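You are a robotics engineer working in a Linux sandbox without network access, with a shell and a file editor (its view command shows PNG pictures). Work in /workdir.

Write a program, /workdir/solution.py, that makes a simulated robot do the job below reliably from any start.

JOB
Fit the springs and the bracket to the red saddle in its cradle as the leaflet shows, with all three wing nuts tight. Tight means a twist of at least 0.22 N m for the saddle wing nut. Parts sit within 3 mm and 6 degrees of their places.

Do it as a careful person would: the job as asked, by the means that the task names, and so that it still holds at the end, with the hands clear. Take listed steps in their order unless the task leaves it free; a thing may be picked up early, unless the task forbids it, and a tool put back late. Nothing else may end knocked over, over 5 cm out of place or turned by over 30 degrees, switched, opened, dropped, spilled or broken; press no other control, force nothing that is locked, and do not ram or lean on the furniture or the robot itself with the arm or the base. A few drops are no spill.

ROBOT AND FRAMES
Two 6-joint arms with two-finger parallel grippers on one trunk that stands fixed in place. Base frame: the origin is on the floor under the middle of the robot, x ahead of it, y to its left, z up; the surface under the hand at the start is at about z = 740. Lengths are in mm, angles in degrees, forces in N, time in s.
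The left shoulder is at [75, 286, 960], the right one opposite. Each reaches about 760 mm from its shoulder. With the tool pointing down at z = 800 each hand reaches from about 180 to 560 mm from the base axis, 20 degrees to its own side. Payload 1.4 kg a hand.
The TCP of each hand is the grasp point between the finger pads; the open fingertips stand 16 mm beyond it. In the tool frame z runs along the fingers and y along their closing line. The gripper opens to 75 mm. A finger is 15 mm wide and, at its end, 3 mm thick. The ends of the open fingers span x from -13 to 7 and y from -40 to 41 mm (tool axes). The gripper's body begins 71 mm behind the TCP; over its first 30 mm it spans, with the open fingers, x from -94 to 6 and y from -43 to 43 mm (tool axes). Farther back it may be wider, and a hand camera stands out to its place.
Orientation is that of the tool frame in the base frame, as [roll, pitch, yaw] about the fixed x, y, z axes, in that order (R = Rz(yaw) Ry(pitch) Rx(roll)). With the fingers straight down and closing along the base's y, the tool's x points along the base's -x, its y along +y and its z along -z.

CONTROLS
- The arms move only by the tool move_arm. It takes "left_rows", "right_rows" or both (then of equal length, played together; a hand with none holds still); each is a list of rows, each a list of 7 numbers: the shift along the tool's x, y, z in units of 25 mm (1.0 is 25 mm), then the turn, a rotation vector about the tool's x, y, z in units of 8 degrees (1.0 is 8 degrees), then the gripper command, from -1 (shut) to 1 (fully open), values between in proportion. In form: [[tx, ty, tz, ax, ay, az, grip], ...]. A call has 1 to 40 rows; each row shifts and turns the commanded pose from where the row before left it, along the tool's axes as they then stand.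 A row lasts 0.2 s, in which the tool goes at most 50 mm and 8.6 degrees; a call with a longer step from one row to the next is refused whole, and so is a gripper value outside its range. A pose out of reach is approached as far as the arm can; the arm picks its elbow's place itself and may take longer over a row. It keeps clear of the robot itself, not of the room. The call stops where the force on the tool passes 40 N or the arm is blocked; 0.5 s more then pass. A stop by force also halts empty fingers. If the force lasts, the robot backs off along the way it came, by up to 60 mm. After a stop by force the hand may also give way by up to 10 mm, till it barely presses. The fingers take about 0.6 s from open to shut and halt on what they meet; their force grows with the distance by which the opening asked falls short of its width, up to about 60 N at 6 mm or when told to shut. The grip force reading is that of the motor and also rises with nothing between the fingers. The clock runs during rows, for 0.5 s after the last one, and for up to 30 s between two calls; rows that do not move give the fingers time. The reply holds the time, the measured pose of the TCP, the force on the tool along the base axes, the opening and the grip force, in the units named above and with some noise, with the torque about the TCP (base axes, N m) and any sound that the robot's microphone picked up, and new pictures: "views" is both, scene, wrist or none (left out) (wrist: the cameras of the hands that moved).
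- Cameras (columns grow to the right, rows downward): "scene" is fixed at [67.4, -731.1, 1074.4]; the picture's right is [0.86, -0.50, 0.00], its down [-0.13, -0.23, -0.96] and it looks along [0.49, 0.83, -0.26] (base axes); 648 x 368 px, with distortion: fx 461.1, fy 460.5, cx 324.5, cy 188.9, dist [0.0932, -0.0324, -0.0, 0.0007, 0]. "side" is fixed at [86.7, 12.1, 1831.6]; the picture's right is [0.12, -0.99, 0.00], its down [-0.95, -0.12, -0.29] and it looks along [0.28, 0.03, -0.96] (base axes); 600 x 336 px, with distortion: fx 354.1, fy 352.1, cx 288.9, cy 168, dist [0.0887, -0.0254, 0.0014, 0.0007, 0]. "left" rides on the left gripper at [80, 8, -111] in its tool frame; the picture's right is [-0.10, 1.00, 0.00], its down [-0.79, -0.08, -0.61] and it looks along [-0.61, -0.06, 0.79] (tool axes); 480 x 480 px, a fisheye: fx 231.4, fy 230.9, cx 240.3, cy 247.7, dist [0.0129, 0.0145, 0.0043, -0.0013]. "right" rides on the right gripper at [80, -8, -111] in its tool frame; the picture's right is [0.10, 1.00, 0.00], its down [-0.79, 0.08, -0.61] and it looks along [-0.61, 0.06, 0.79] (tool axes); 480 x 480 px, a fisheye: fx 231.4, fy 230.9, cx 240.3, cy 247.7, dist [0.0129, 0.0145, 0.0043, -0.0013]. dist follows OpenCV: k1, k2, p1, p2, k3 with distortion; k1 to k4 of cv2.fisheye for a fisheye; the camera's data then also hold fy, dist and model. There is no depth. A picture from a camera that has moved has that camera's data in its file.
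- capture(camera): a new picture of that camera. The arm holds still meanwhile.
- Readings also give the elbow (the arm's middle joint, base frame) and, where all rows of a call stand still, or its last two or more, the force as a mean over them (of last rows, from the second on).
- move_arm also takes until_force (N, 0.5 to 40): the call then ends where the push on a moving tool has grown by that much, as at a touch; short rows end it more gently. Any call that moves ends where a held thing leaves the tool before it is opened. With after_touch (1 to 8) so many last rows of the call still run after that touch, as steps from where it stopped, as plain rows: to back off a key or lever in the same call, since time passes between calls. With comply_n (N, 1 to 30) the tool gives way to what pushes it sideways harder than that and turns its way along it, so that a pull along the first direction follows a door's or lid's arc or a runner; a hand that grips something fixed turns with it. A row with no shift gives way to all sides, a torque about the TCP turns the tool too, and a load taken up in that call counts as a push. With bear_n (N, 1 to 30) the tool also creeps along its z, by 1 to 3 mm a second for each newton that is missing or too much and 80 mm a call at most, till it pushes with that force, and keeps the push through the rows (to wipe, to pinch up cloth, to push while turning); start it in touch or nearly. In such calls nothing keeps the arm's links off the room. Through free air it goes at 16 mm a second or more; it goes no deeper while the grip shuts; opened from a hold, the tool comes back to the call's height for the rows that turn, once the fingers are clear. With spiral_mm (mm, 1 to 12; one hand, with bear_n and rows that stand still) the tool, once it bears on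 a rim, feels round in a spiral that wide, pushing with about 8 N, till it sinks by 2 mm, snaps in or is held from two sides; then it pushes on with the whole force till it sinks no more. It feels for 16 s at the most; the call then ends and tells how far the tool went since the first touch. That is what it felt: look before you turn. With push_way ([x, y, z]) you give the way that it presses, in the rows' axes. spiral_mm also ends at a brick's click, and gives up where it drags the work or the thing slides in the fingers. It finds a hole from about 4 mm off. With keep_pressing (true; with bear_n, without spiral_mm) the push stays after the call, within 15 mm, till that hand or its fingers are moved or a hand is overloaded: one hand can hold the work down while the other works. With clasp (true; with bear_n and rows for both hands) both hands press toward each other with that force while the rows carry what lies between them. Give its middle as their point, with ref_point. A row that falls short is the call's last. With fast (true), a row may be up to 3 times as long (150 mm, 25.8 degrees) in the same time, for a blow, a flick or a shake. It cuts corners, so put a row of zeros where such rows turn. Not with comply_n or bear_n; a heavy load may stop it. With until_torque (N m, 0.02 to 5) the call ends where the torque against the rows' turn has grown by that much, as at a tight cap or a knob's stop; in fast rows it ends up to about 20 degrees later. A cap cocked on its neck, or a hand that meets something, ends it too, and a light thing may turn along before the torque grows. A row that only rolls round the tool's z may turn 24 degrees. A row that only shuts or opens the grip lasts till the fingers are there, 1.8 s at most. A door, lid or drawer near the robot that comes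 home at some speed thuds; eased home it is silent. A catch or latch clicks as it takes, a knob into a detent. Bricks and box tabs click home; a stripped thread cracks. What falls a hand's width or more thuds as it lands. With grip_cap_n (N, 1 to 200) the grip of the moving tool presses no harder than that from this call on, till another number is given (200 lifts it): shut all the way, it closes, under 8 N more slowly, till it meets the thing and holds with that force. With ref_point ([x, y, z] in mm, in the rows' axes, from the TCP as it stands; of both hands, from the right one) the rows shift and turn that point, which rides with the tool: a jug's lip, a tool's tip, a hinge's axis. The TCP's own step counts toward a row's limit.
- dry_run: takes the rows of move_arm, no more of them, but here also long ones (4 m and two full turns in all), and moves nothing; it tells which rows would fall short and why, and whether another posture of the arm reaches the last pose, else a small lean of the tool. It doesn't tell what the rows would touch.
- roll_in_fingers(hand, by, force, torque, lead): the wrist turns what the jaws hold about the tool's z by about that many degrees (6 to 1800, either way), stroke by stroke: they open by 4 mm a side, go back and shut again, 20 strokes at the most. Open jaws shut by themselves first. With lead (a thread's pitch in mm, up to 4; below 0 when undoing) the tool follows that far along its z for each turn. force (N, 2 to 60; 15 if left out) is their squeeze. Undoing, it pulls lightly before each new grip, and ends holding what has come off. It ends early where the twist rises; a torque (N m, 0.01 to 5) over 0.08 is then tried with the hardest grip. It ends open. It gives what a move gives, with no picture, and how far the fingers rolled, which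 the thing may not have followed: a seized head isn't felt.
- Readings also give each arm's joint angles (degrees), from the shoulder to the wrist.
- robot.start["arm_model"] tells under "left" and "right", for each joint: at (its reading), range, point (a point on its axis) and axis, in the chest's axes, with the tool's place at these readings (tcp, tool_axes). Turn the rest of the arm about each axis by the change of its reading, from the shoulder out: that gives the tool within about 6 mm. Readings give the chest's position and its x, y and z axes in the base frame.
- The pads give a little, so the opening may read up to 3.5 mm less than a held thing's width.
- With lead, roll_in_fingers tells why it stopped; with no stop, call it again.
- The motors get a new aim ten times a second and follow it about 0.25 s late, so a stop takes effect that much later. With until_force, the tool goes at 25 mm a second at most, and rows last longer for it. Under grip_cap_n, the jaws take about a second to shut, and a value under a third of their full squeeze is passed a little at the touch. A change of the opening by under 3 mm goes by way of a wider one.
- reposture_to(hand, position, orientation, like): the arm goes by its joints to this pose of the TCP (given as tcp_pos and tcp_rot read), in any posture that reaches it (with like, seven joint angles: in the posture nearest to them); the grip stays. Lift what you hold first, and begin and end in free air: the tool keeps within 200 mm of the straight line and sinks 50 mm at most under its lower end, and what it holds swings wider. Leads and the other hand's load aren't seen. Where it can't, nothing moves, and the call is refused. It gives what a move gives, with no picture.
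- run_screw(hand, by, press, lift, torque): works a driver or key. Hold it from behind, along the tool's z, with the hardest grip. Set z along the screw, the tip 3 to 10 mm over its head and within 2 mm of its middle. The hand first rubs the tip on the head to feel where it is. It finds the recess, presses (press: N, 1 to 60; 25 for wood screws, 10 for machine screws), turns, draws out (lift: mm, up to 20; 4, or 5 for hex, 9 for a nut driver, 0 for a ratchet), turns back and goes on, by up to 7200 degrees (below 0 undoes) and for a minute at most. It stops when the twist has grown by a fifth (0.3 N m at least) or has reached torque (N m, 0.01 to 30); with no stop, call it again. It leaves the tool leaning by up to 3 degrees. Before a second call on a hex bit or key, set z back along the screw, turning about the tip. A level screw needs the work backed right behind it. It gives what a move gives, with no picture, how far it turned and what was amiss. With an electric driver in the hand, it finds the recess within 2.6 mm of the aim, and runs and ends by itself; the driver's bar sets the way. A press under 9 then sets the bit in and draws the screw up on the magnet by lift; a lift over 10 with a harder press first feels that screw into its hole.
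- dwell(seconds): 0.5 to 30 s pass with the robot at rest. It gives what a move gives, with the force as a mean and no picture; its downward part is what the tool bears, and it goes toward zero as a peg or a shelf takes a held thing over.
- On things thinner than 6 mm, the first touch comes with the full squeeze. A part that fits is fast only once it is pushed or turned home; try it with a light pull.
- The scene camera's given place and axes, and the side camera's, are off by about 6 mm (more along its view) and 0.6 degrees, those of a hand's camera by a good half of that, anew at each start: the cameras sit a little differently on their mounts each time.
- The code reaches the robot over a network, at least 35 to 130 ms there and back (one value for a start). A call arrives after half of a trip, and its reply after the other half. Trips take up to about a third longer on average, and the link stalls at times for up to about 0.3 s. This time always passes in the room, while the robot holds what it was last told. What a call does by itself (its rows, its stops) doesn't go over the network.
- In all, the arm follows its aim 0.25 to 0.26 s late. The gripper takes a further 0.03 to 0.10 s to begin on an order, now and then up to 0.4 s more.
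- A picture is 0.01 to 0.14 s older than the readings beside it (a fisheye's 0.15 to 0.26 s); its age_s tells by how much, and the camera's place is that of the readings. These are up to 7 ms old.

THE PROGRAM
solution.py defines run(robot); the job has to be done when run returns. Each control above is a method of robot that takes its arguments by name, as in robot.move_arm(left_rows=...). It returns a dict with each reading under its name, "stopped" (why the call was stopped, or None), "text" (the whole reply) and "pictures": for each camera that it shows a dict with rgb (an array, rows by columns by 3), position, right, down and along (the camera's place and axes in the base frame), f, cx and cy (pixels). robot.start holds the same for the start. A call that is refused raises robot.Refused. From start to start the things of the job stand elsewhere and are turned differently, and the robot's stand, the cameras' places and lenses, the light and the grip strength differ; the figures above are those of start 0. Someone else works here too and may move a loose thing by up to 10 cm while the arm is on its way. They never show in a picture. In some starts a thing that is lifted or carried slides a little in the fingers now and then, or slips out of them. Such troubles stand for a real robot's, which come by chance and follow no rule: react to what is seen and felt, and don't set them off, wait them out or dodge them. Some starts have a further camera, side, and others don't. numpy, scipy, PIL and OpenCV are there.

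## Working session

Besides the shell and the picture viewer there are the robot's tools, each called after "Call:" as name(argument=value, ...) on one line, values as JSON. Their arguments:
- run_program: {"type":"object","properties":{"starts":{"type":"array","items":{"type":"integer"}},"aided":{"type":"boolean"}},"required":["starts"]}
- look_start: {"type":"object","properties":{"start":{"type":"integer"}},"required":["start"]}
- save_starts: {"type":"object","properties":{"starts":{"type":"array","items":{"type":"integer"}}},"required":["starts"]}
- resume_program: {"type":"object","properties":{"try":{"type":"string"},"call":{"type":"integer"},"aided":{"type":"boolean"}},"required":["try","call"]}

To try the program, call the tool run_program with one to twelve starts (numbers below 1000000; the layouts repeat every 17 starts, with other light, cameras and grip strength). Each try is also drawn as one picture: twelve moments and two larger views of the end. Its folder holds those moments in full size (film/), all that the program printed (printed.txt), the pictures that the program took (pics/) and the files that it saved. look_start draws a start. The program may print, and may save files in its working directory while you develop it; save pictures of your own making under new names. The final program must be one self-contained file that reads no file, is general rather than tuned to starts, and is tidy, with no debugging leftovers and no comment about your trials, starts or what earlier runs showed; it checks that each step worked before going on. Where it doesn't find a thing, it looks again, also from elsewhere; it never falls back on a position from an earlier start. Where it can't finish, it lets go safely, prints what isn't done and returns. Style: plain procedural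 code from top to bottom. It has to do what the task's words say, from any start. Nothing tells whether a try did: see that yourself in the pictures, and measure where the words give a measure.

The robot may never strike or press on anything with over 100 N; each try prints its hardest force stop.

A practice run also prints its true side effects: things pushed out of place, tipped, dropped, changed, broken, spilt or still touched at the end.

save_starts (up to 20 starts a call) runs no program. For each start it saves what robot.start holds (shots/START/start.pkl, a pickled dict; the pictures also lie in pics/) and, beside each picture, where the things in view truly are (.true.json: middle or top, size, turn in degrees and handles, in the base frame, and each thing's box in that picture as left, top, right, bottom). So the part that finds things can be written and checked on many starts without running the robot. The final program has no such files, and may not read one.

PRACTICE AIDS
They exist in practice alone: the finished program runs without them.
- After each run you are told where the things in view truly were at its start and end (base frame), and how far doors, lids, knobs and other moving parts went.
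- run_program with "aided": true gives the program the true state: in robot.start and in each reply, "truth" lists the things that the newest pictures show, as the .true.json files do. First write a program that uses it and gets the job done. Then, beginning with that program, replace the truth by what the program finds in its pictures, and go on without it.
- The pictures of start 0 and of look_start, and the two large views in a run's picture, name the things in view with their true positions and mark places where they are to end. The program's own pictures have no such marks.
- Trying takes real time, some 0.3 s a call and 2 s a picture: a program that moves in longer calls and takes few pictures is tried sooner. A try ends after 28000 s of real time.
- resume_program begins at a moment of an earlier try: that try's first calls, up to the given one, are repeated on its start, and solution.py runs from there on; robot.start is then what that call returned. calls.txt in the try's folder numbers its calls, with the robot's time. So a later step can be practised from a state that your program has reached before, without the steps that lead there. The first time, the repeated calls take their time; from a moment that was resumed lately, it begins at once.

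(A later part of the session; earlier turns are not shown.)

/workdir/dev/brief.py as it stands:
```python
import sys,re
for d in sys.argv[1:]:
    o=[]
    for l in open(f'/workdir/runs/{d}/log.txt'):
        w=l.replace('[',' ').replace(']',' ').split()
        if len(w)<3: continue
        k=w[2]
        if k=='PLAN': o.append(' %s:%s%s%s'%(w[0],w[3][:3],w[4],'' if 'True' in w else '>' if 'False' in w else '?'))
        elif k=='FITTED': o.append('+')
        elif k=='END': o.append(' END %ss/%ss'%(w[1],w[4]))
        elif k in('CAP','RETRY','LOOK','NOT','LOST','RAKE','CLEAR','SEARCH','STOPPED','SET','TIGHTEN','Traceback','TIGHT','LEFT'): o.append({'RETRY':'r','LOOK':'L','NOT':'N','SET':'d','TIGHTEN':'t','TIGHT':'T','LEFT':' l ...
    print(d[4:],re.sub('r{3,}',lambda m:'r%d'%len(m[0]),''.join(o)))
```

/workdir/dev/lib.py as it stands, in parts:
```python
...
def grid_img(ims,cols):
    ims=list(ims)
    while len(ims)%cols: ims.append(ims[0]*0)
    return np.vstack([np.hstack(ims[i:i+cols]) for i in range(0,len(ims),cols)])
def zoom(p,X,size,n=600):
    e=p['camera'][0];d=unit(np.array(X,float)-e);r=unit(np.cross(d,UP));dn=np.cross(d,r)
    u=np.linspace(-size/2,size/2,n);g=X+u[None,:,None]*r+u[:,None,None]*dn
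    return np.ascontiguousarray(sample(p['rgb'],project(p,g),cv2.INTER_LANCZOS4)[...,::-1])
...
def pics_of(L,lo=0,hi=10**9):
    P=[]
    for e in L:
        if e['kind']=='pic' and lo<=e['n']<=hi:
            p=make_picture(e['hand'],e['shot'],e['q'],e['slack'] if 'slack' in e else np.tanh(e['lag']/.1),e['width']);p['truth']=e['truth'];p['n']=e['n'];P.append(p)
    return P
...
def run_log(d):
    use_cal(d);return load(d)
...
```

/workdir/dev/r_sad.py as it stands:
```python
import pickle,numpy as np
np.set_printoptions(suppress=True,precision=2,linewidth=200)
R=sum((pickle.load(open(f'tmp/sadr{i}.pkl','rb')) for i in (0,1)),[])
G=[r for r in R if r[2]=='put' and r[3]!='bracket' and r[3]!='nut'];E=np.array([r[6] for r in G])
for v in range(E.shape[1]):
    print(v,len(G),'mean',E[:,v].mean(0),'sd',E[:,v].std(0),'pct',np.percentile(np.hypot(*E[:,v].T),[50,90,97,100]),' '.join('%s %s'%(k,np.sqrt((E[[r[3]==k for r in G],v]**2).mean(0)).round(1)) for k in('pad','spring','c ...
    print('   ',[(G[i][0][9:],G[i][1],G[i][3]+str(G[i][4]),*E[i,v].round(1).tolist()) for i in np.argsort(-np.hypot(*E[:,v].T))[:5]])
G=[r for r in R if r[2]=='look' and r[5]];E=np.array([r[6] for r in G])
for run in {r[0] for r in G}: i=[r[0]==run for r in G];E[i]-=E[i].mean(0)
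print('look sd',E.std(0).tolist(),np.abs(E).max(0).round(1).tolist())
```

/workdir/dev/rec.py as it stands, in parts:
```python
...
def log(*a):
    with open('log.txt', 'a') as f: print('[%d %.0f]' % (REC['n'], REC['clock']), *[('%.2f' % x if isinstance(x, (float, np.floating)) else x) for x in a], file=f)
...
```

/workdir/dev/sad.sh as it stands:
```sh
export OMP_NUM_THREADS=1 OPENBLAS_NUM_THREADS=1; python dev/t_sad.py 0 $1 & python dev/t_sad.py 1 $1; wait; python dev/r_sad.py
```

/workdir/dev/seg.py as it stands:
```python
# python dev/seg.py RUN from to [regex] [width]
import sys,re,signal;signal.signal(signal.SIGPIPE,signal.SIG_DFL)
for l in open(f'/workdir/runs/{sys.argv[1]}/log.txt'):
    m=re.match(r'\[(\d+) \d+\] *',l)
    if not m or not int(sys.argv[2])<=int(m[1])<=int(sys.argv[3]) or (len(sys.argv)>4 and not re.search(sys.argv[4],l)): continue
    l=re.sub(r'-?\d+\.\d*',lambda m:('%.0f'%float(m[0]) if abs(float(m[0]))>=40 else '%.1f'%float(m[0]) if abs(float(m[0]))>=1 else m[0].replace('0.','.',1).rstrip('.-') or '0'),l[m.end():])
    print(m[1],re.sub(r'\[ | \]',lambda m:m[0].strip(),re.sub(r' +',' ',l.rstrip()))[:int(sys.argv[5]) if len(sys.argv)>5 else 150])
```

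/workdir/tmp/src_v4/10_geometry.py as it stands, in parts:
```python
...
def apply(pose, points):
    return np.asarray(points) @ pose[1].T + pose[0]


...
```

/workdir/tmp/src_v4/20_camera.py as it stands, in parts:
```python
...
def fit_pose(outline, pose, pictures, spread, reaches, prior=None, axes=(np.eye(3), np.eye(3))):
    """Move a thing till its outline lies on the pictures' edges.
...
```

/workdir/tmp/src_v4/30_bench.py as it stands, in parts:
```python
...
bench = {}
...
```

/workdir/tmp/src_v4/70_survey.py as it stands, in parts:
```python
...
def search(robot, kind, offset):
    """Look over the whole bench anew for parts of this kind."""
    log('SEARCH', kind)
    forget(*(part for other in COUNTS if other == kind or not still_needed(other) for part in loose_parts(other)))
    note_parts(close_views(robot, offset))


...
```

View /workdir/tmp/a.png

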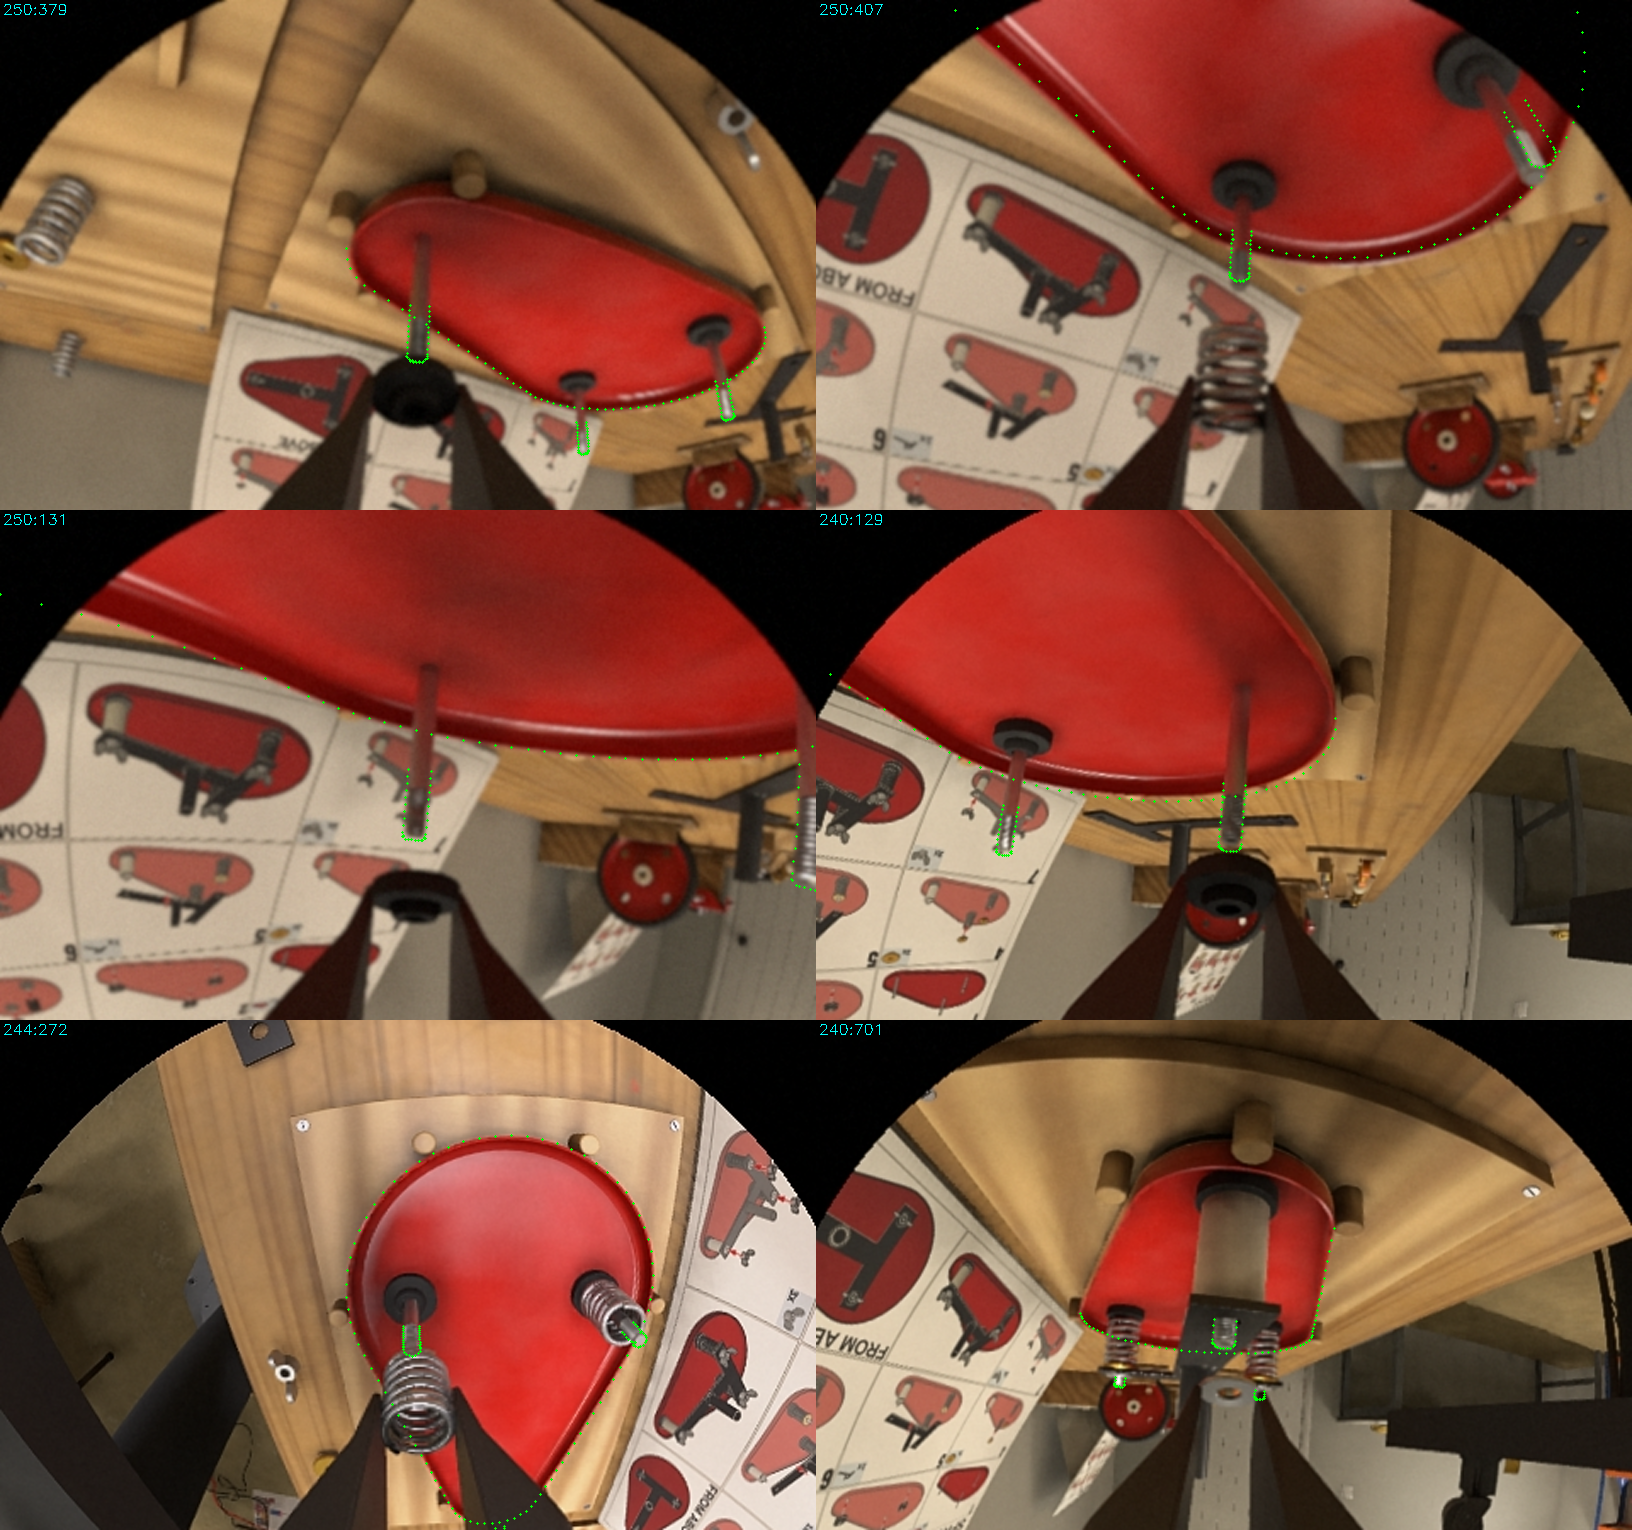

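```bash
cd /workdir; cat > tmp/v1.py <<'E'
ST={}
def begin(home): ST['r']=home;ST['s']=home
W=[12,9,6,4,2,1.5]
def variants(e,P,home):
    sp=[1,1,.5,1e-3,1e-3,.3] if e['what']=='put' else [2,2,1e-3,1e-3,1e-3,1]
    out=[fit_pose(outline,bench['rest'],P,sp,[6,4,2,1.5])[0],fit_pose(outline,bench['rest'],P,sp,W)[0]]
    if e['what']=='look':
        q=fit_pose(outline,home,P,[2,2,1,1e-3,1e-3,.7],W)[0];ST['r']=(q[0]*[1,1,0],q[1])
        q=fit_pose(outline,home,P,[.3,.3,.3,1e-3,1e-3,.1],W)[0];ST['s']=(q[0]*[1,1,0],q[1])
        return out+[ST['r'],ST['s']]
    for r in (ST['r'],ST['s']):
        out.append(fit_pose(outline,r,P,[1,1,.5,1e-3,1e-3,.3],W)[0])
        out.append(fit_pose(outline,r,P,[.4,.4,.3,1e-3,1e-3,.1],W)[0])
        out.append(fit_pose(outline,r,P,[1,1,.7,.2,.2,.3],W)[0])
        out.append(r)
    return out
E
bash dev/sad.sh tmp/v1.py
```

```text
0 137 mean [-0.6   0.18] sd [1.33 1.2 ] pct [1.44 2.89 3.96 5.69] pad [1.2 1.1] spring [1.4 1.4] cup [2.4 1.1] washer [1.1 1.3]
    [('239', 456, 'cup0', -5.6, 1.1), ('239', 472, 'cup0', -4.9, 1.8), ('239', 441, 'cup0', -4.8, 1.2), ('239', 541, 'cup0', -4.3, 1.0), ('250', 379, 'pad2', -3.9, -0.5)]
1 137 mean [-0.58  0.18] sd [1.29 1.18] pct [1.44 2.7  3.91 5.66] pad [1.2 1.1] spring [1.3 1.4] cup [2.2 1. ] washer [1.1 1.3]
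    [('239', 456, 'cup0', -5.6, 1.1), ('239', 472, 'cup0', -4.8, 1.6), ('239', 541, 'cup0', -4.2, 1.0), ('250', 379, 'pad2', -3.9, -0.5), ('240', 146, 'pad1', 3.3, 2.1)]
2 137 mean [-0.51  0.12] sd [1.11 1.13] pct [1.3  2.49 3.27 4.56] pad [1.2 1. ] spring [1.3 1.4] cup [1.3 0.8] washer [1.1 1.3]
    [('250', 379, 'pad2', -4.5, -0.9), ('244', 272, 'spring1', -0.8, 3.6), ('253', 550, 'washer2', 1.8, 2.8), ('254', 271, 'spring1', 0.4, 3.3), ('240', 146, 'pad1', 3.1, 1.0)]
3 137 mean [-0.48  0.14] sd [1.03 1.13] pct [1.29 2.45 3.29 4.53] pad [1.  0.9] spring [1.3 1.5] cup [1.4 0.8] washer [1.  1.4]
    [('254', 271, 'spring1', 0.8, 4.5), ('250', 379, 'pad2', -3.9, -0.6), ('244', 272, 'spring1', -0.7, 3.4), ('250', 407, 'spring0', 2.5, 2.3), ('253', 550, 'washer2', 1.5, 3.0)]
4 137 mean [-0.47  0.12] sd [1.17 1.18] pct [1.39 2.49 3.4  5.01] pad [1.3 1.2] spring [1.4 1.3] cup [1.3 0.8] washer [1.  1.3]
    [('250', 379, 'pad2', -4.9, -1.2), ('250', 353, 'pad2', -3.6, -1.5), ('244', 272, 'spring1', -0.7, 3.7), ('240', 129, 'pad1', 1.8, 3.3), ('254', 153, 'pad2', 0.7, -3.3)]
5 137 mean [-0.49  0.05] sd [1.22 1.21] pct [1.46 2.89 3.39 4.83] pad [1.1 1. ] spring [1.4 1.4] cup [1.8 1. ] washer [1.1 1.5]
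    [('254', 271, 'spring1', 2.0, 4.4), ('250', 407, 'spring0', 2.7, 2.3), ('250', 379, 'pad2', -3.5, -0.6), ('239', 456, 'cup0', -3.4, -0.3), ('253', 306, 'spacer2', -3.3, -0.9)]
6 137 mean [-0.48  0.12] sd [1.15 1.21] pct [1.38 2.58 3.47 5.01] pad [1.3 1.1] spring [1.4 1.5] cup [1.3 0.8] washer [1.  1.5]
    [('250', 407, 'spring0', 3.6, 3.4), ('250', 379, 'pad2', -4.9, -1.0), ('240', 701, 'washer2', -0.6, -3.8), ('244', 272, 'spring1', -0.7, 3.7), ('240', 146, 'pad1', 3.2, 1.3)]
7 137 mean [-0.46  0.13] sd [1.13 1.17] pct [1.38 2.49 3.29 4.48] pad [1.2 1. ] spring [1.3 1.4] cup [1.3 0.9] washer [1.2 1.5]
    [('250', 407, 'spring0', 3.5, 2.8), ('250', 379, 'pad2', -4.1, -0.6), ('244', 272, 'spring1', -0.7, 3.5), ('253', 550, 'washer2', 0.2, 3.3), ('240', 701, 'washer2', -1.0, -3.1)]
8 137 mean [-0.46  0.1 ] sd [1.24 1.31] pct [1.45 2.54 4.1  5.79] pad [1.4 1.3] spring [1.4 1.5] cup [1.3 0.8] washer [1.1 1.6]
    [('250', 379, 'pad2', -5.6, -1.6), ('250', 407, 'spring0', 3.6, 3.6), ('250', 353, 'pad2', -4.0, -1.7), ('240', 701, 'washer2', -0.5, -4.3), ('240', 129, 'pad1', 1.9, 3.7)]
9 137 mean [-0.38  0.04] sd [1.35 1.24] pct [1.54 2.99 3.67 4.15] pad [1.2 1.1] spring [1.5 1.4] cup [1.4 1.1] washer [1.5 1.5]
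    [('250', 407, 'spring0', 3.6, 2.1), ('253', 550, 'washer2', -1.5, 3.5), ('244', 618, 'washer2', -2.7, 2.6), ('244', 609, 'washer2', -2.7, 2.6), ('253', 306, 'spacer2', -3.4, -1.3)]
look sd [[0.7174860832851879, 0.7667191895829818], [0.697208628976338, 0.7799775238208592], [0.7373889499404861, 0.736710024650562], [1.0378136528242778, 0.9083811117593918]] [[2.6, 2.6], [2.5, 2.8], [2.4, 2.7], [3.0, 2.3]]
```

```bash
cd /workdir; grep -h "  seat " runs/015*/log.txt | python -c "
import sys,re
for k in ('pad','cup','washer','bracket','spring','spacer'): pass
L=[l for l in sys.stdin]
import numpy as np
for k in ('pad','cup','washer','bracket'):
    S=[l for l in L if 'seat '+k in l]
    a=np.array([[float(x) for x in re.findall(r'\[([^\]]*)\]',l)[1].split()]+[float(re.search(r'tilt (\S+)',l)[1]),float(re.search(r'sup (\S+)',l)[1])] for l in S])
    print(k,len(a),'off',np.sort(np.hypot(a[:,0],a[:,1]))[-3:].round(1),'z',np.sort(a[:,2])[[0,-2,-1]],'tilt',np.sort(a[:,3])[-4:],'sup',np.sort(a[:,4])[:8])
print([re.search(r'match (\S+ \S+)',l)[1] for l in L if 'match' in l])
"; grep -B1 "NOT FITTED" runs/015*/log.txt | cut -c1-200; python dev/seg.py 015_start238 455 530 '^(?!.*(rubbed|twist))' 170 | head -50
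```

```text
pad 39 off [0.7 1.1 1.9] z [-1.05  0.44  0.49] tilt [2.83 2.98 3.24 4.7 ] sup [0.32 0.38 0.41 0.46 0.46 0.48 0.49 0.5 ]
cup 21 off [0.8 0.8 0.8] z [-0.88 -0.21 -0.19] tilt [1.76 2.01 2.18 2.62] sup [0.28 0.51 0.53 0.54 0.54 0.55 0.57 0.57]
washer 27 off [0.8 1.1 1.3] z [-0.78  0.62  0.77] tilt [1.85 2.02 2.07 2.39] sup [0.46 0.47 0.52 0.64 0.64 0.64 0.64 0.66]
bracket 9 off [1.  1.5 2.2] z [-0.27  0.31  0.43] tilt [0.23 0.28 0.4  0.56] sup [0.49 0.56 0.6  0.6  0.6  0.63 0.64 0.64]
['0.50 0.42', '0.64 0.48', '0.65 0.53', '0.66 0.48', '0.66 0.46', '0.77 0.51', '0.52 0.42', '0.62 0.49', '0.76 0.55', '0.59 0.47', '0.54 0.44', '0.64 0.52', '0.72 0.53', '0.60 0.45', '0.64 0.50', '0.79 0.55', '0.62 0.47', '0.61 0.47', '0.66 0.51', '0.58 0.45', '0.64 0.49', '0.72 0.54', '0.55 0.44', '0.57 0.52', '0.71 0.49', '0.47 0.40', '0.64 0.46', '0.62 0.48', '0.55 0.46', '0.67 0.48', '0.72 0.49', '0.57 0.44', '0.57 0.40', '0.72 0.53']
runs/015_start239/log.txt-[491 1153]   seat cup [ 0.15 -0.78 -0.25] tilt 2.62 sup 0.28 TRUE [18, 1, -23] z761 t50/0
runs/015_start239/log.txt:[491 1153] NOT FITTED cup 0 0.67 TRUE [18, 1, -23] z761 t50/0
--
runs/015_start242/log.txt-[205 478]   seat pad [-1.53  1.13  0.05] tilt 3.24 sup 0.41 TRUE [-4, 2, 0] z758 t0/0
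runs/015_start242/log.txt:[205 478] NOT FITTED pad 2 0.97 TRUE [-4, 2, 0] z758 t0/0
--
runs/015_start250/log.txt-[110 279]   seat pad [0.91 0.62 0.49] tilt 2.37 sup 0.32 TRUE [-2, -1, -1] z758 t0/0
runs/015_start250/log.txt:[110 279] NOT FITTED pad 0 0.75 TRUE [-2, -1, -1] z758 t0/0
--
runs/015_start250/log.txt-[369 879]   seat pad [-0.19 -0.09 -0.11] tilt 2.83 sup 0.38 TRUE [-2, 0, 0] z758 t0/0
runs/015_start250/log.txt:[369 879] NOT FITTED pad 2 0.90 TRUE [-2, 0, 0] z758 t0/0
455 spot bracket [.35 .53 .01] [-.39 -.07 -.39] sup .61 TRUE [-2, 1, 0] z836 t14/14
455 saddle [.13 -.39 -.44] .24 sup .71
459 landed [5.7 .99 -1.2] [-.2 -.2 .1] trim [0 -.02 -.07 .02 -.25 .07]
460 level [-3.4 -1.3 -13.1] [1.0 -1.3 -3.0]
461 sunk [-1.8 .58 -13.1] [.5 -.7 -.4]
463 rear [-2.9 .46 -11.9 -2.9 .48 -11.2 -2.9 .47 -12.0] [-.4 -.7 -.2] [.15 .18 .06]
471 saddle [-.66 -.56 0] .07 sup .31
471 saddle [.76 .48 .13] -.22 sup .25
471 saddle [-.16 .08 .25] .06 sup .41
471 seat bracket [-1.7 1.5 .16] tilt .13 sup .56 TRUE [-5, 1, 1] z809 t0/0
471 FITTED bracket 2 1.3 TRUE [-5, 1, 1] z809 t0/0
471 PLAN washer 0 [411 -56 757] tilt .59 right grip 10.3 lean 2.5 w 22 False 10.3
471 LOOK [411 -56 757]
482 found washer [411 -57 758] tilt .00 sup .40 area 198
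482 PLAN washer 0 [411 -57 758] tilt .00 right grip 10.6 lean -2.5 w 22 False 10.3
484 spot washer [-.42 .22 0] [0 0 0] sup .78 TRUE [-1, 0, 0] z757 t0/0
488 down [1.1 .27 -2.1] [-2.1 -.6 1.3] trim [.02 .22 -.25 .08 -.04 .01]
490 shut 20.5 22 [3.0 1.4 -1.2] [-1.6 -.5 2.5]
491 lifted [.89 1.7 .68] [-.7 3.0 -14.1] 18.4
492 spot washer [-3.1 -2.3 -2.8] [.02 -.29 0] sup .35 TRUE [-21, 2, -7] z749 t0/1
492 SET DOWN washer [351 -69 764] [30.9 39.1 105 39.4 -.94 88]
494 STOPPED stopped in row 9 (right hand): the force on the tool passed its limit at 40 N (the readings are from after the stop); the commanded pose is now the measured one
495 LOST
498 LOOK [402 -50 755]
507 found washer [388 -49 750] tilt .00 sup .52 area 228
507 PLAN washer 0 [388 -49 750] tilt .00 left grip 6.0 lean .00 w 22 True 9.6
510 spot washer [-.96 -.17 -.22] [0 0 0] sup .55 TRUE [-1, 1, 0] z749 t0/0
515 down [.72 -1.1 .86] [.8 -.9 5.7] trim [.12 .09 .16 -.07 -.23 -.05]
517 shut 19.4 22 [3.6 -4.1 1.4] [.6 -.6 3.3]
518 lifted [-.1 -1.1 27.7] [.8 -.6 -.6] 19.4
519 spot washer [2.1 1.2 .9] [0 0 0] sup .52 TRUE [-1, -1, -1] z775 t0/2
519 PUT ON washer 0 3.7 [.05 51 64 67 1.2 -92]
522 spot washer [-.09 .48 .08] [0 0 0] sup .57 TRUE [-1, 0, -1] z830 t21/22
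522 saddle [-1.7 .51 .3] -.68 sup .61
526 landed [3.7 .25 .08] [0 .8 2.5] trim [.37 -.02 .7 -.34 -.01 -.03]
527 level [-3.6 1.1 -8.2] [.4 1.1 1.1]
528 sunk [-.69 -2.7 -8.4] [.1 .7 5.5]
529 lowered [-.59 -2.7 1.5] [.1 .3 2.4] 19.4
```

```bash
cd /workdir; python dev/brief.py 015_start240 015_start244 015_start246 015_start254 015_start250; python dev/seg.py 015_start244 400 450 '^(?!.*(rubbed|twist))' 170 | head -30; python dev/seg.py 015_start244 766 860 '^(?!.*(rubbed|twist|stroke))' 150 | head -48
```

```text
start240  67:pad0rr+ 115:pad1r3+ 170:pad2+ 201:spr0>L 210:spr0>dL 235:spr0+ 266:spr1+ 294:spa2>d 311:spa2+ 340:cup0L 353:cup0+ 381:cup1>L 390:cup1>dL 418:cup1+ 452:bra2>d 467:bra2+ 500:was0>d 518:was0+ 550:was1L 575:was1L 601:was1L 609:was1+(SEARCH) 684:was2+ 714:nut0>d 733:nut0tT+ 883:nut1>d 901:nut1rtT+ 1026:nut2>L 1036:nut2>dL 1063:nut2tT+ left0 END 2687s/5449s
start244  64:pad0>d 85:pad0+ 113:pad1>d 131:pad1+ 159:pad2>d 180:pad2+ 211:spr0+ 241:spr1>d 258:spr1+ 288:spa2+ 321:cup0+ 349:cup1>d 367:cup1+ 401:bra2rdL 442:bra2+ 470:was0>L 481:was0>dL 507:was0+ 538:was1+ 573:was2?(RAKE)L 594:was2r+ 632:nut0tT+ 743:nut1>d 766:nut1r6dL 864:nut1rtT+ 985:nut2>d 1002:nut2tT+ left0 END 2555s/5466s
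start246  64:pad0+ 91:pad1!L 116:pad1+ 147:pad2?(CLEAR)dL 173:pad2?(RAKE)L 196:pad2>d 216:pad2+ 248:spr0>d!(LOST)L 273:spr0>d 289:spr0+ 321:spr1>d 339:spr1+ 368:spa2+ 395:cup0+ 422:cup1+ 453:bra2+ 482:was0L 492:was0+ 520:was1+ 554:was2>d 572:was2+ 601:nut0>d 618:nut0r4tT+ 773:nut1>d 792:nut1tT+ 955:nut2>L 966:nut2>dL 997:nut2tT+ left0 END 2462s/4931s
start254  64:pad0+ 93:pad1>d 110:pad1+ 138:pad2+ 167:spr0>d 185:spr0+(SEARCH) 256:spr1+ 284:spa2>L 294:spa2>dL 323:spa2+ 348:cup0>d 366:cup0+ 396:cup1+ 427:bra2+ 458:was0>L 469:was0>L 491:was0>L 512:was0>L 532:was0>dL 557:was0+ 585:was1L 606:was1+ 635:was2+ 671:nut0tT+ 899:nut1>d 919:nut1tT+ 1106:nut2tT+ left0 END 2674s/5645s
start250  63:pad0rrNr4dL 164:pad0+ 201:pad1r+ 244:pad2?(RAKE)L 266:pad2?(RAKE)L 288:pad2?(RAKE)L 308:pad2>dL 336:pad2Nr+ 393:spr0+ 423:spr1>dL 455:spr1+ 483:spa2+ 515:cup0+ 552:cup1+ 581:bra2+ 612:was0>d 630:was0L 653:was0>d 674:was0+ 702:was1+ 730:was2+ 758:nut0>d 774:nut0tT+ 984:nut1tT+ 1127:nut2tT+ left0 END 2758s/5378s
401 saddle [.09 -.05 0] -.02 sup .59
401 saddle [-.28 .07 -.81] .01 sup .75
401 saddle [.28 .04 -.34] -.18 sup .65
401 seat cup [.14 .11 -.81] tilt .89 sup .67 TRUE [0, 1, 1] z799 t0/0
401 FITTED cup 1 1.6 TRUE [0, 1, 1] z799 t0/0
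401 PLAN bracket 2 [400 493 777] tilt .00 left grip 10.4 lean 15.0 w 22.4 True 15.2
403 spot bracket [.39 -.58 -.08] [0 0 .14] sup .72 TRUE [0, 0, 0] z740 t0/0
406 down [.25 -.32 -.21] [.4 -.9 .6] trim [-.08 .11 .02 -.04 -.06 -.04]
408 shut 21.2 22.4 [.23 -.32 0] [-.2 -.8 -.5]
409 lifted [1.8 1.0 27.6] [.4 -.1 -3.8] 21.2
410 spot bracket [.67 -.54 .16] [-1.6 -.22 -.1] sup .59 TRUE [0, -1, -2] z766 t0/2
410 PUT ON bracket 2 4.8 [-17.3 28.8 96 35.4 .32 4.5]
413 spot bracket [-.07 -.32 -.01] [.18 -.02 .04] sup .66 TRUE [0, 1, -1] z833 t15/15
413 saddle [.1 .73 -.31] -.12 sup .78
416 landed [6.5 1.4 -.76] [-.3 0 -.4] trim [-.06 0 .26 0 -.01 0]
417 level [-2.9 .76 -13.1] [.4 -.7 -3.3]
418 sunk [1.0 1.9 -13.3] [1.0 -1.8 1.2]
420 rear [12.0 -1.6 .91 12.2 -.65 -5.7 10.5 -1.1 -1.9] [-1.9 -1.5 2.1] [.39 -.27 .03]
422 rear [14.5 -2.0 1.2 14.7 -.84 -6.4 12.8 -1.4 -2.8] [-.3 -1.1 0] [.26 -.17 -.03]
422 RETRY
426 spot bracket [2.3 -3.3 1.5] [-.42 -.8 -.86] sup .25 TRUE [-4, 4, -3] z829 t15/14
426 SET DOWN bracket [502 513 775] [26.6 51 77 35.4 10.7 42]
430 set [506 510 742] 1.2 [-.6 -.8 -1.6]
433 LOOK [505 511 779]
442 found bracket [505 510 777] tilt .00 sup .47 area None
442 PLAN bracket 2 [505 510 777] tilt .00 left grip 10.8 lean 15.0 w 22.4 True 15.6
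444 spot bracket [.77 1.8 -.04] [0 0 .57] sup .81 TRUE [0, -1, 0] z740 t0/0
447 down [-.32 -.43 .12] [-1.5 -2.0 .8] trim [-.06 -.01 .13 -.13 -.04 -.08]
449 shut 21.2 22.4 [-.13 -.32 -.03] [.5 -.4 0]
450 lifted [-.74 -.35 24.0] [.1 -.4 -4.4] 21.2
766 PLAN nut 1 [341 475 752] tilt .00 left grip 10.5 lean 5.0 w 17.0 True 16.1
769 spot nut [-.82 -.98 -.24] [0 0 2.3] sup .57 TRUE [1, -1, 0] z740 t0/0
773 down [-.2 -.12 -1.5] [-.4 .6 4.4] trim [.03 -.03 -.01 .06 -.06 .09]
775 shut 15.2 17.0 [-.06 -.38 -1.0] [-.2 -.8 1.0]
776 lifted [.57 .04 30.3] [-.3 .8 -.5] 15.2
777 spot nut [-.61 .43 -.22] [0 0 -.58] sup .39 TRUE [1, -1, 0] z771 t0/0
777 PUT ON nut 1 5.6 [-9.0 26.6 104 42 .79 12.4]
780 spot nut [-.95 -1.4 -.26] [-.01 0 3.4] sup .47 TRUE [1, 1, 0] z840 t0/0
780 saddle [-.63 -1.1 -1.2] -1.3 sup .51
783 landed [.55 .51 .62] [.2 -.1 7.4]
784 turned [-.74 -.37 .71] [.9 -.3 5.2] [0 .02 .04]
785 pulled 8.1 [-.4 0 -.7]
787 RETRY
791 spot nut [-.1 .55 -9.7] [-.01 0 -2.2] sup .39 TRUE [-6, 2, 10] z835 t0/0
791 saddle [-1.4 -1.1 -.87] -.96 sup .45
796 landed [1.2 -.25 -4.1] [.3 .6 1.5]
797 turned [-3.0 -.75 -8.2] [-.2 -.1 .5] [0 0 .03]
798 pulled 10.1 [1.3 -.7 -.3]
800 RETRY
804 spot nut [-2.0 -2.6 -.28] [0 0 -1.8] sup .43 TRUE [-4, 5, 9] z848 t0/0
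804 saddle [.52 -.1 -.58] -1.7 sup .37
809 landed [4.2 -.9 -4.9] [.1 .7 .1]
810 turned [.67 -2.2 -9.2] [1.8 -.7 2.9] [.03 .02 .03]
811 pulled 9.8 [-.4 -.5 -.9]
813 RETRY
817 spot nut [-.89 .88 -2.8] [0 0 -.01] sup .36 TRUE [-4, 4, 12] z848 t1/0
817 saddle [-.63 -.52 -1.1] -1.5 sup .41
820 landed [.23 2.6 -6.3] [-.2 -.6 1.0]
821 turned [-6.4 3.8 -13.5] [3.0 -.7 0] [.02 -.04 0]
822 pulled 10.2 [.6 -.4 -.6]
824 RETRY
828 spot nut [-.1 1.1 -8.1] [0 0 1.0] sup .39 TRUE [-4, 3, 21] z850 t0/0
828 saddle [-1.3 -1.6 -.99] -1.2 sup .53
831 landed [-1.9 .11 -4.4] [-.6 -.6 .2]
832 turned [-8.5 .79 -11.0] [1.2 -.4 -1.5] [.01 -.06 .02]
833 pulled 9.4 [-.5 .2 -1.0]
835 RETRY
839 spot nut [-1.0 .7 -.53] [0 0 .53] sup .35 TRUE [-2, 2, 22] z859 t1/0
839 saddle [-1.2 -1.1 -1.2] -1.1 sup .55
842 landed [.13 -2.4 -6.0] [.8 -.5 0]
843 turned [-6.1 -2.7 -13.7] [1.3 -.3 .3] [-.04 -.02 .05]
844 pulled 9.3 [.7 -.5 -.4]
846 RETRY
848 SET DOWN nut [368 453 777] [24.8 31.6 112 28.9 1.2 26.6]
852 set [365 451 739] .31 [.3 -.6 .2]
855 LOOK [365 451 750]
```

```bash
cd /workdir; cat > dev/spots.py <<'E'
import sys,re,glob,numpy as np
def vec(l,i=1): return np.array(re.findall(r'\[([^\]]*)\]',l)[i].replace(',',' ').split(),float)
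n=0
for d in sorted(sum((glob.glob(f'runs/{a}*') for a in sys.argv[1:]),[])):
    prev=''
    for l in open(d+'/log.txt'):
        if '  spot' in l:
            n+=1;s=vec(l);t=vec(l,-1) if 'TRUE' in l else np.zeros(3);sup=float(re.search(r'sup (\S+)',l)[1])
            if np.linalg.norm(s)>3.5 or np.linalg.norm(t)>5.5 or sup<.3: print(d[-3:],l.split()[0][1:],'loose' if 'PLAN' in prev else 'lift' if 'lifted' in prev else 'put',l.split()[3],s.round().astype(int).tolist(),sup,l[l.find('TRUE')+5:].strip() if 'TRUE' in l else '')
        prev=l
print(n)
E
python dev/spots.py 015
```

```text
238 253 lift spring [0, 0, 2] 0.28 [-4, 1, -3] z763 t1/0
238 400 loose cup [1, -1, 0] 0.07 [27, -40, 0] z749 t0/0
238 492 lift washer [-3, -2, -3] 0.35 [-21, 2, -7] z749 t0/1
238 595 lift washer [1, -4, 2] 0.59 [-1, -1, -2] z774 t1/1
239 275 loose spacer [1, -1, 0] 0.3 [-3, 0, 6] z737 t69/90
239 283 lift spacer [-1, 1, 3] 0.36 [-2, -1, 2] z762 t70/90
239 363 lift spacer [1, 1, 4] 0.6 [-1, 0, -3] z769 t84/89
240 126 lift pad [0, 0, -1] 0.73 [-6, 0, -2] z770 t1/1
240 172 loose pad [1, 0, 0] 0.84 [-6, 0, -1] z749 t0/0
240 180 lift pad [-1, 0, 0] 0.78 [-6, 0, -1] z770 t1/1
240 269 loose spring [0, -1, 0] 0.42 [-5, 3, 0] z740 t0/0
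240 276 lift spring [0, -1, 1] 0.43 [-5, 2, -3] z765 t1/0
240 297 loose spacer [0, 0, 0] 0.61 [-7, 0, 1] z740 t0/0
240 305 lift spacer [0, 0, 1] 0.71 [-7, 1, -3] z766 t0/0
240 343 loose cup [1, 1, 0] 0.1 [-4, 52, 0] z740 t0/0
240 393 loose cup [1, -1, 0] 0.78 [-6, 1, 0] z739 t6/4
240 402 lift cup [0, -1, -1] 0.58 [-6, 2, -2] z758 t7/5
240 470 loose bracket [3, -3, 1] 0.54 [-3, 1, 5] z740 t3/0
240 480 put bracket [0, 0, 0] 0.7 [-5, -2, 2] z839 t14/15
240 622 lift washer [0, -1, 1] 0.6 [-5, 0, -3] z762 t6/1
240 887 loose nut [1, -2, 0] 0.71 [-6, 3, -1] z740 t0/0
240 895 lift nut [0, -1, 0] 0.66 [-6, 3, -2] z766 t1/0
240 916 put nut [0, 4, 0] 0.56 [-1, -2, 0] z838 t0/0
240 1038 loose nut [4, -2, 0] 0.57 [-10, 4, 0] z734 t120/119
240 1047 lift nut [-2, 1, -1] 0.66 [-9, 3, -1] z762 t119/118
240 1065 loose nut [-1, -1, 0] 0.64 [-6, 1, 0] z749 t0/0
240 1073 lift nut [0, 0, 0] 0.69 [-6, 1, -1] z776 t0/0
242 95 loose pad [-2, 5, 2] 0.3 [1, -4, -2] z749 t0/0
242 106 loose pad [-4, -2, -1] 0.32 [3, 1, 0] z749 t0/0
242 291 lift spring [0, 0, -4] 0.25 [0, 2, 2] z766 t0/0
242 537 lift washer [2, 3, 2] 0.54 [1, 0, 0] z773 t4/1
244 88 loose pad [-3, -3, -1] 0.82 [-1, 1, 0] z749 t0/0
244 370 loose cup [-3, -2, -1] 0.66 [0, 2, 1] z749 t0/0
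244 426 put bracket [2, -3, 2] 0.25 [-4, 4, -3] z829 t15/14
244 541 loose washer [4, -3, 0] 0.74 [-5, 3, 0] z749 t0/0
244 553 lift washer [0, -1, 0] 0.75 [-10, 8, -2] z769 t2/1
244 791 put nut [0, 1, -10] 0.39 [-6, 2, 10] z835 t0/0
244 804 put nut [-2, -3, 0] 0.43 [-4, 5, 9] z848 t0/0
244 817 put nut [-1, 1, -3] 0.36 [-4, 4, 12] z848 t1/0
244 828 put nut [0, 1, -8] 0.39 [-4, 3, 21] z850 t0/0
244 839 put nut [-1, 1, -1] 0.35 [-2, 2, 22] z859 t1/0
244 1006 loose nut [-1, 3, -1] 0.75 [-1, 1, 0] z749 t0/0
246 104 lift pad [-2, -1, -4] 0.07 [-4, 5, -28] z749 t0/1
246 629 lift nut [2, -4, 0] 0.41 [-2, 5, 0] z774 t2/1
246 632 put nut [-1, 0, -4] 0.47 [-2, 5, 5] z839 t1/0
246 643 put nut [2, 1, 1] 0.53 [-4, 3, 3] z838 t1/0
246 655 put nut [0, 0, 0] 0.53 [-4, 3, 3] z841 t1/0
246 671 put nut [2, 2, 2] 0.51 [-6, 1, 0] z837 t1/1
246 683 put nut [-3, 2, -2] 0.55 [-3, -1, 2] z844 t1/0
250 131 put pad [0, 0, 0] 0.35 [-4, -2, -4] z825 t23/24
250 311 loose pad [3, 0, 2] 0.44 [-7, -2, -2] z740 t0/0
250 320 lift pad [0, 2, 0] 0.22 [-7, -4, -4] z757 t1/0
250 407 put spring [0, 0, 0] 0.3 [-5, -4, -1] z844 t0/1
250 427 loose spring [2, -1, 2] 0.26 [-5, 0, -2] z740 t0/0
250 438 lift spring [0, 0, 0] 0.12 [-2, 0, 7] z790 t2/2
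250 532 lift cup [0, 0, 0] 0.58 [-5, 4, 0] z781 t1/2
250 785 lift nut [-4, -1, 0] 0.44 [2, 1, -1] z767 t1/0
250 788 put nut [-1, 4, -1] 0.73 [-2, 0, -2] z838 t1/0
253 424 loose bracket [4, 2, 0] 0.85 [-2, -3, 0] z740 t0/0
253 488 loose washer [3, -2, 0] 0.66 [-4, 2, 0] z749 t0/0
253 499 lift washer [0, 0, 0] 0.7 [-7, 8, -2] z781 t2/2
254 307 lift spacer [1, -3, 2] 0.61 [-1, 0, -1] z775 t1/1
675
```

```bash
cd /workdir; export OMP_NUM_THREADS=1 OPENBLAS_NUM_THREADS=1; sed -n '/^def part_outline/,$p' src/40_parts.py; sed -n '/^def open_view/,/^# -/p' src/20_camera.py; cat > tmp/d12.py <<'E'
import sys; sys.path.insert(0,'dev')
from lib import *
ims=[]
for r,N in (('015_start244',(777,780,791,828)),('015_start246',(629,632,683)),('015_start250',(785,788)),('015_start240',(912,916,929))):
    L=run_log(r)
    for n in N:
        n=min((e['n'] for e in L if e['kind']=='pic'),key=lambda k:abs(k-n));p=pics_of(L,n,n)[0];im=zoom(p,apply(p['tool'],[0,0,10]),75,330);cv2.putText(im,r[-3:]+' %d'%n,(2,14),0,.5,(255,255,0));ims.append(im)
cv2.imwrite('tmp/a.png',grid_img(ims,4))
E
rm -f tmp/a.png; python tmp/d12.py
```

```text
def part_outline(kind, eye):
    """The edges of a part that show from eye: its contour, and the rims of a smooth, bright one."""
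    edges = []
    for hole, below, above, z0, z1 in TUBES[kind]:
        for r, z, face in ((below, z0, -1), (above, z1, 1)):
            ring = circle(int(2 * r) + 8)
            sight = unit(eye - r * ring - z * UP)
            end_shows = face * sight[:, 2] > 0
            side_shows = (sight * (ring + UP * (below - above) / (z1 - z0))).sum(1) > 0
            rim = end_shows & (kind not in ("pad", "spring", "bracket", "stud"))
            keep = rim | ((end_shows != side_shows) & (z1 - z0 > 3 or kind in ("pad", "stud")))
            edges.append(np.c_[r * ring + z * UP, np.cross(UP, ring), ring + 0.3 * face * UP, rim][keep])
            ring = circle(int(2 * hole) + 8)
            if rim.all() and face * sight[0, 2] > 0.3:
                edges.append(np.c_[hole * ring + z * UP, np.cross(UP, ring), 0.3 * face * UP - ring, ring[:, 2] + 1])
        for side in (-1, 1) if z1 - z0 > 3 and np.hypot(*eye[:2]) > 0.25 * abs(eye[2]) else ():
            out = rot(UP * side * np.degrees(np.arccos(min(1, below / np.hypot(*eye[:2]))))) @ unit(eye * [1, 1, 0])
            points, tangents = polyline([below * out + z0 * UP, above * out + z1 * UP], 2.5)
            edges.append(np.c_[points, tangents, 0 * points + out, 0 * points[:, 0]])
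    if kind == "nut":
        for side in (-1, 1):
            points, tangents = polyline(np.insert(WING * [side, 1], 1, 0, axis=1), 2.5)
            out = side * np.cross([0, 1, 0], tangents)
            face = -np.sign(((eye - points) * out).sum(1) * eye[1])[:, None] * np.array([0, 1, 0])
            edges.append(np.c_[points + face * WING_THICKNESS / 2, tangents, out + face, 0 * points[:, 0]])
    if kind == "bracket":
        lines = [polyline(np.insert([*PLATE, PLATE[0]], 2, 0, axis=1), 5)]
        lines += [(5 * circle(12) + [*(hole - POST), 0], np.cross(circle(12), UP)) for hole in STUDS]
        for points, tangents in lines:
            out = np.cross(tangents, UP)
            face = -np.sign(((eye - points) * out).sum(1))[:, None] * UP
            edges.append(np.c_[points + (face + UP) * PLATE_THICKNESS / 2, tangents, out + face, 0 * points[:, 0]])
    points, tangents, outward, rim = np.split(np.vstack(edges), [3, 6, 9], axis=1)
    steps = np.r_[0.3, 0.7, np.arange(1.2, 110 if kind == "bracket" else 45, 1.2)]
    sight = unit(eye - points)[:, None] * steps[:, None]
    beside = (points + 0.5 * unit(outward))[:, None]
    keep = ~solid(kind, beside + sight).any(1) & ((rim[:, 0] > 0) | ~solid(kind, beside - sight).any(1))
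    keep &= ~solid(kind, points + 0.2 * outward * [-1, -1, 1]) | (rim[:, 0] == 0)
    if kind == "spring":
        points, tangents = points - outward * [1, 1, 5.3], tangents * COIL_PITCH / 3
    channels = {"pad": ["dark"], "spring": ["grey", "colour"]}.get(kind, ["colour"])
    return [(points[keep], tangents[keep], outward[keep], channel) for channel in channels]


def map_obstacles(without=(0, 0), wary=False):
    """Bring the height maps up to date: with every thing as it is, and with every thing widened.
    What stands at the place without is left out; wary allows for parts that are not known."""
    heights = bench["heights"].copy()
    spared = local(bench["frame"], [*without[:2], 0])[:2]
    for stud in STUDS[np.linalg.norm(STUDS - spared, axis=1) > 8]:
        cv2.circle(heights, np.int32(stud - MAP_LOW + 0.5)[::-1].tolist(), 4, STUD_TOP, -1)
    for part in parts:
        if np.linalg.norm(local(bench["frame"], part["pose"][0])[:2] - spared) > 8:
            points = local(bench["frame"], apply(part["pose"], skin(part["kind"], 0.8)))
            cells = np.int32(np.clip(points[:, :2], MAP_LOW, MAP_HIGH - 1) - MAP_LOW + 0.5)
            np.maximum.at(heights, tuple(cells.T), np.float32(points[:, 2]))
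    bench["blocks"] = cv2.dilate(heights, np.ones((19, 19)))
    if wary:
        y = np.arange(MAP_LOW[1], MAP_HIGH[1])
        heights = np.maximum(heights, np.float32(TABLE_TOP + np.where((y < -430) | (y > 170), 75, 53)))
    bench["near"] = cv2.dilate(heights, np.ones((5, 5)))
    bench["wide"] = cv2.dilate(heights, cv2.getStructuringElement(cv2.MORPH_ELLIPSE, (23, 23)))


def open_view(picture):
    """Mask of the pixels that show the room and not the gripper or the lens's rim."""
    mask = np.zeros(picture["rgb"].shape[:2], np.uint8)
    cv2.circle(mask, tuple(int(v) for v in picture["middle"]), int(1.1 * picture["focus"][0]), 1, -1)
    mount = true_mount(picture["hand"], arms[picture["hand"]]["error"])
    pieces = [[(x, y, -58) for x in (8, -90) for y in np.linspace(-60, 60, 9)]
              + [(8, -60, -100), (8, 60, -100), (-10, -45, -190), (-10, 45, -190)]]
    for side in (-1, 1):
        for pair in zip(FINGER_SECTIONS, FINGER_SECTIONS[1:]):
            pieces.append([(x, side * (picture["width"] / 2 + y), z)
                           for z, front, back, thick in pair for x in (front, back) for y in (0, thick)])
    for corners in pieces:
        hull = cv2.convexHull(np.int32(16 * project(picture, np.array(corners), mount)))
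        cv2.fillConvexPoly(mask, hull, 0, shift=4)
    return cv2.erode(mask, np.ones((3, 3)), borderValue=0)


def locate_picture(picture):
    hand = picture["hand"]
    error = arms[hand]["error"]
    picture["tool"] = true_tool(hand, picture["q"], picture["slack"], error)
    picture["camera"] = compose(picture["tool"], true_mount(hand, error))
    picture["open"] = open_view(picture)


def make_picture(hand, shot, q, slack, width):
    picture = {"hand": hand, "q": q, "slack": slack, "width": width, "rgb": shot["rgb"],
               "smooth": cv2.GaussianBlur(np.uint16(shot["rgb"]) * 128, (0, 0), 0.6),
               "middle": np.array([shot["cx"], shot["cy"]]), "focus": np.array([shot["f"], shot["fy"]]),
               "lens": np.r_[np.asarray(shot["dist"])[::-1], 1.0]}
    locate_picture(picture)
    return picture


# ---------------------------------------------------------------- fitting outlines to pictures
```

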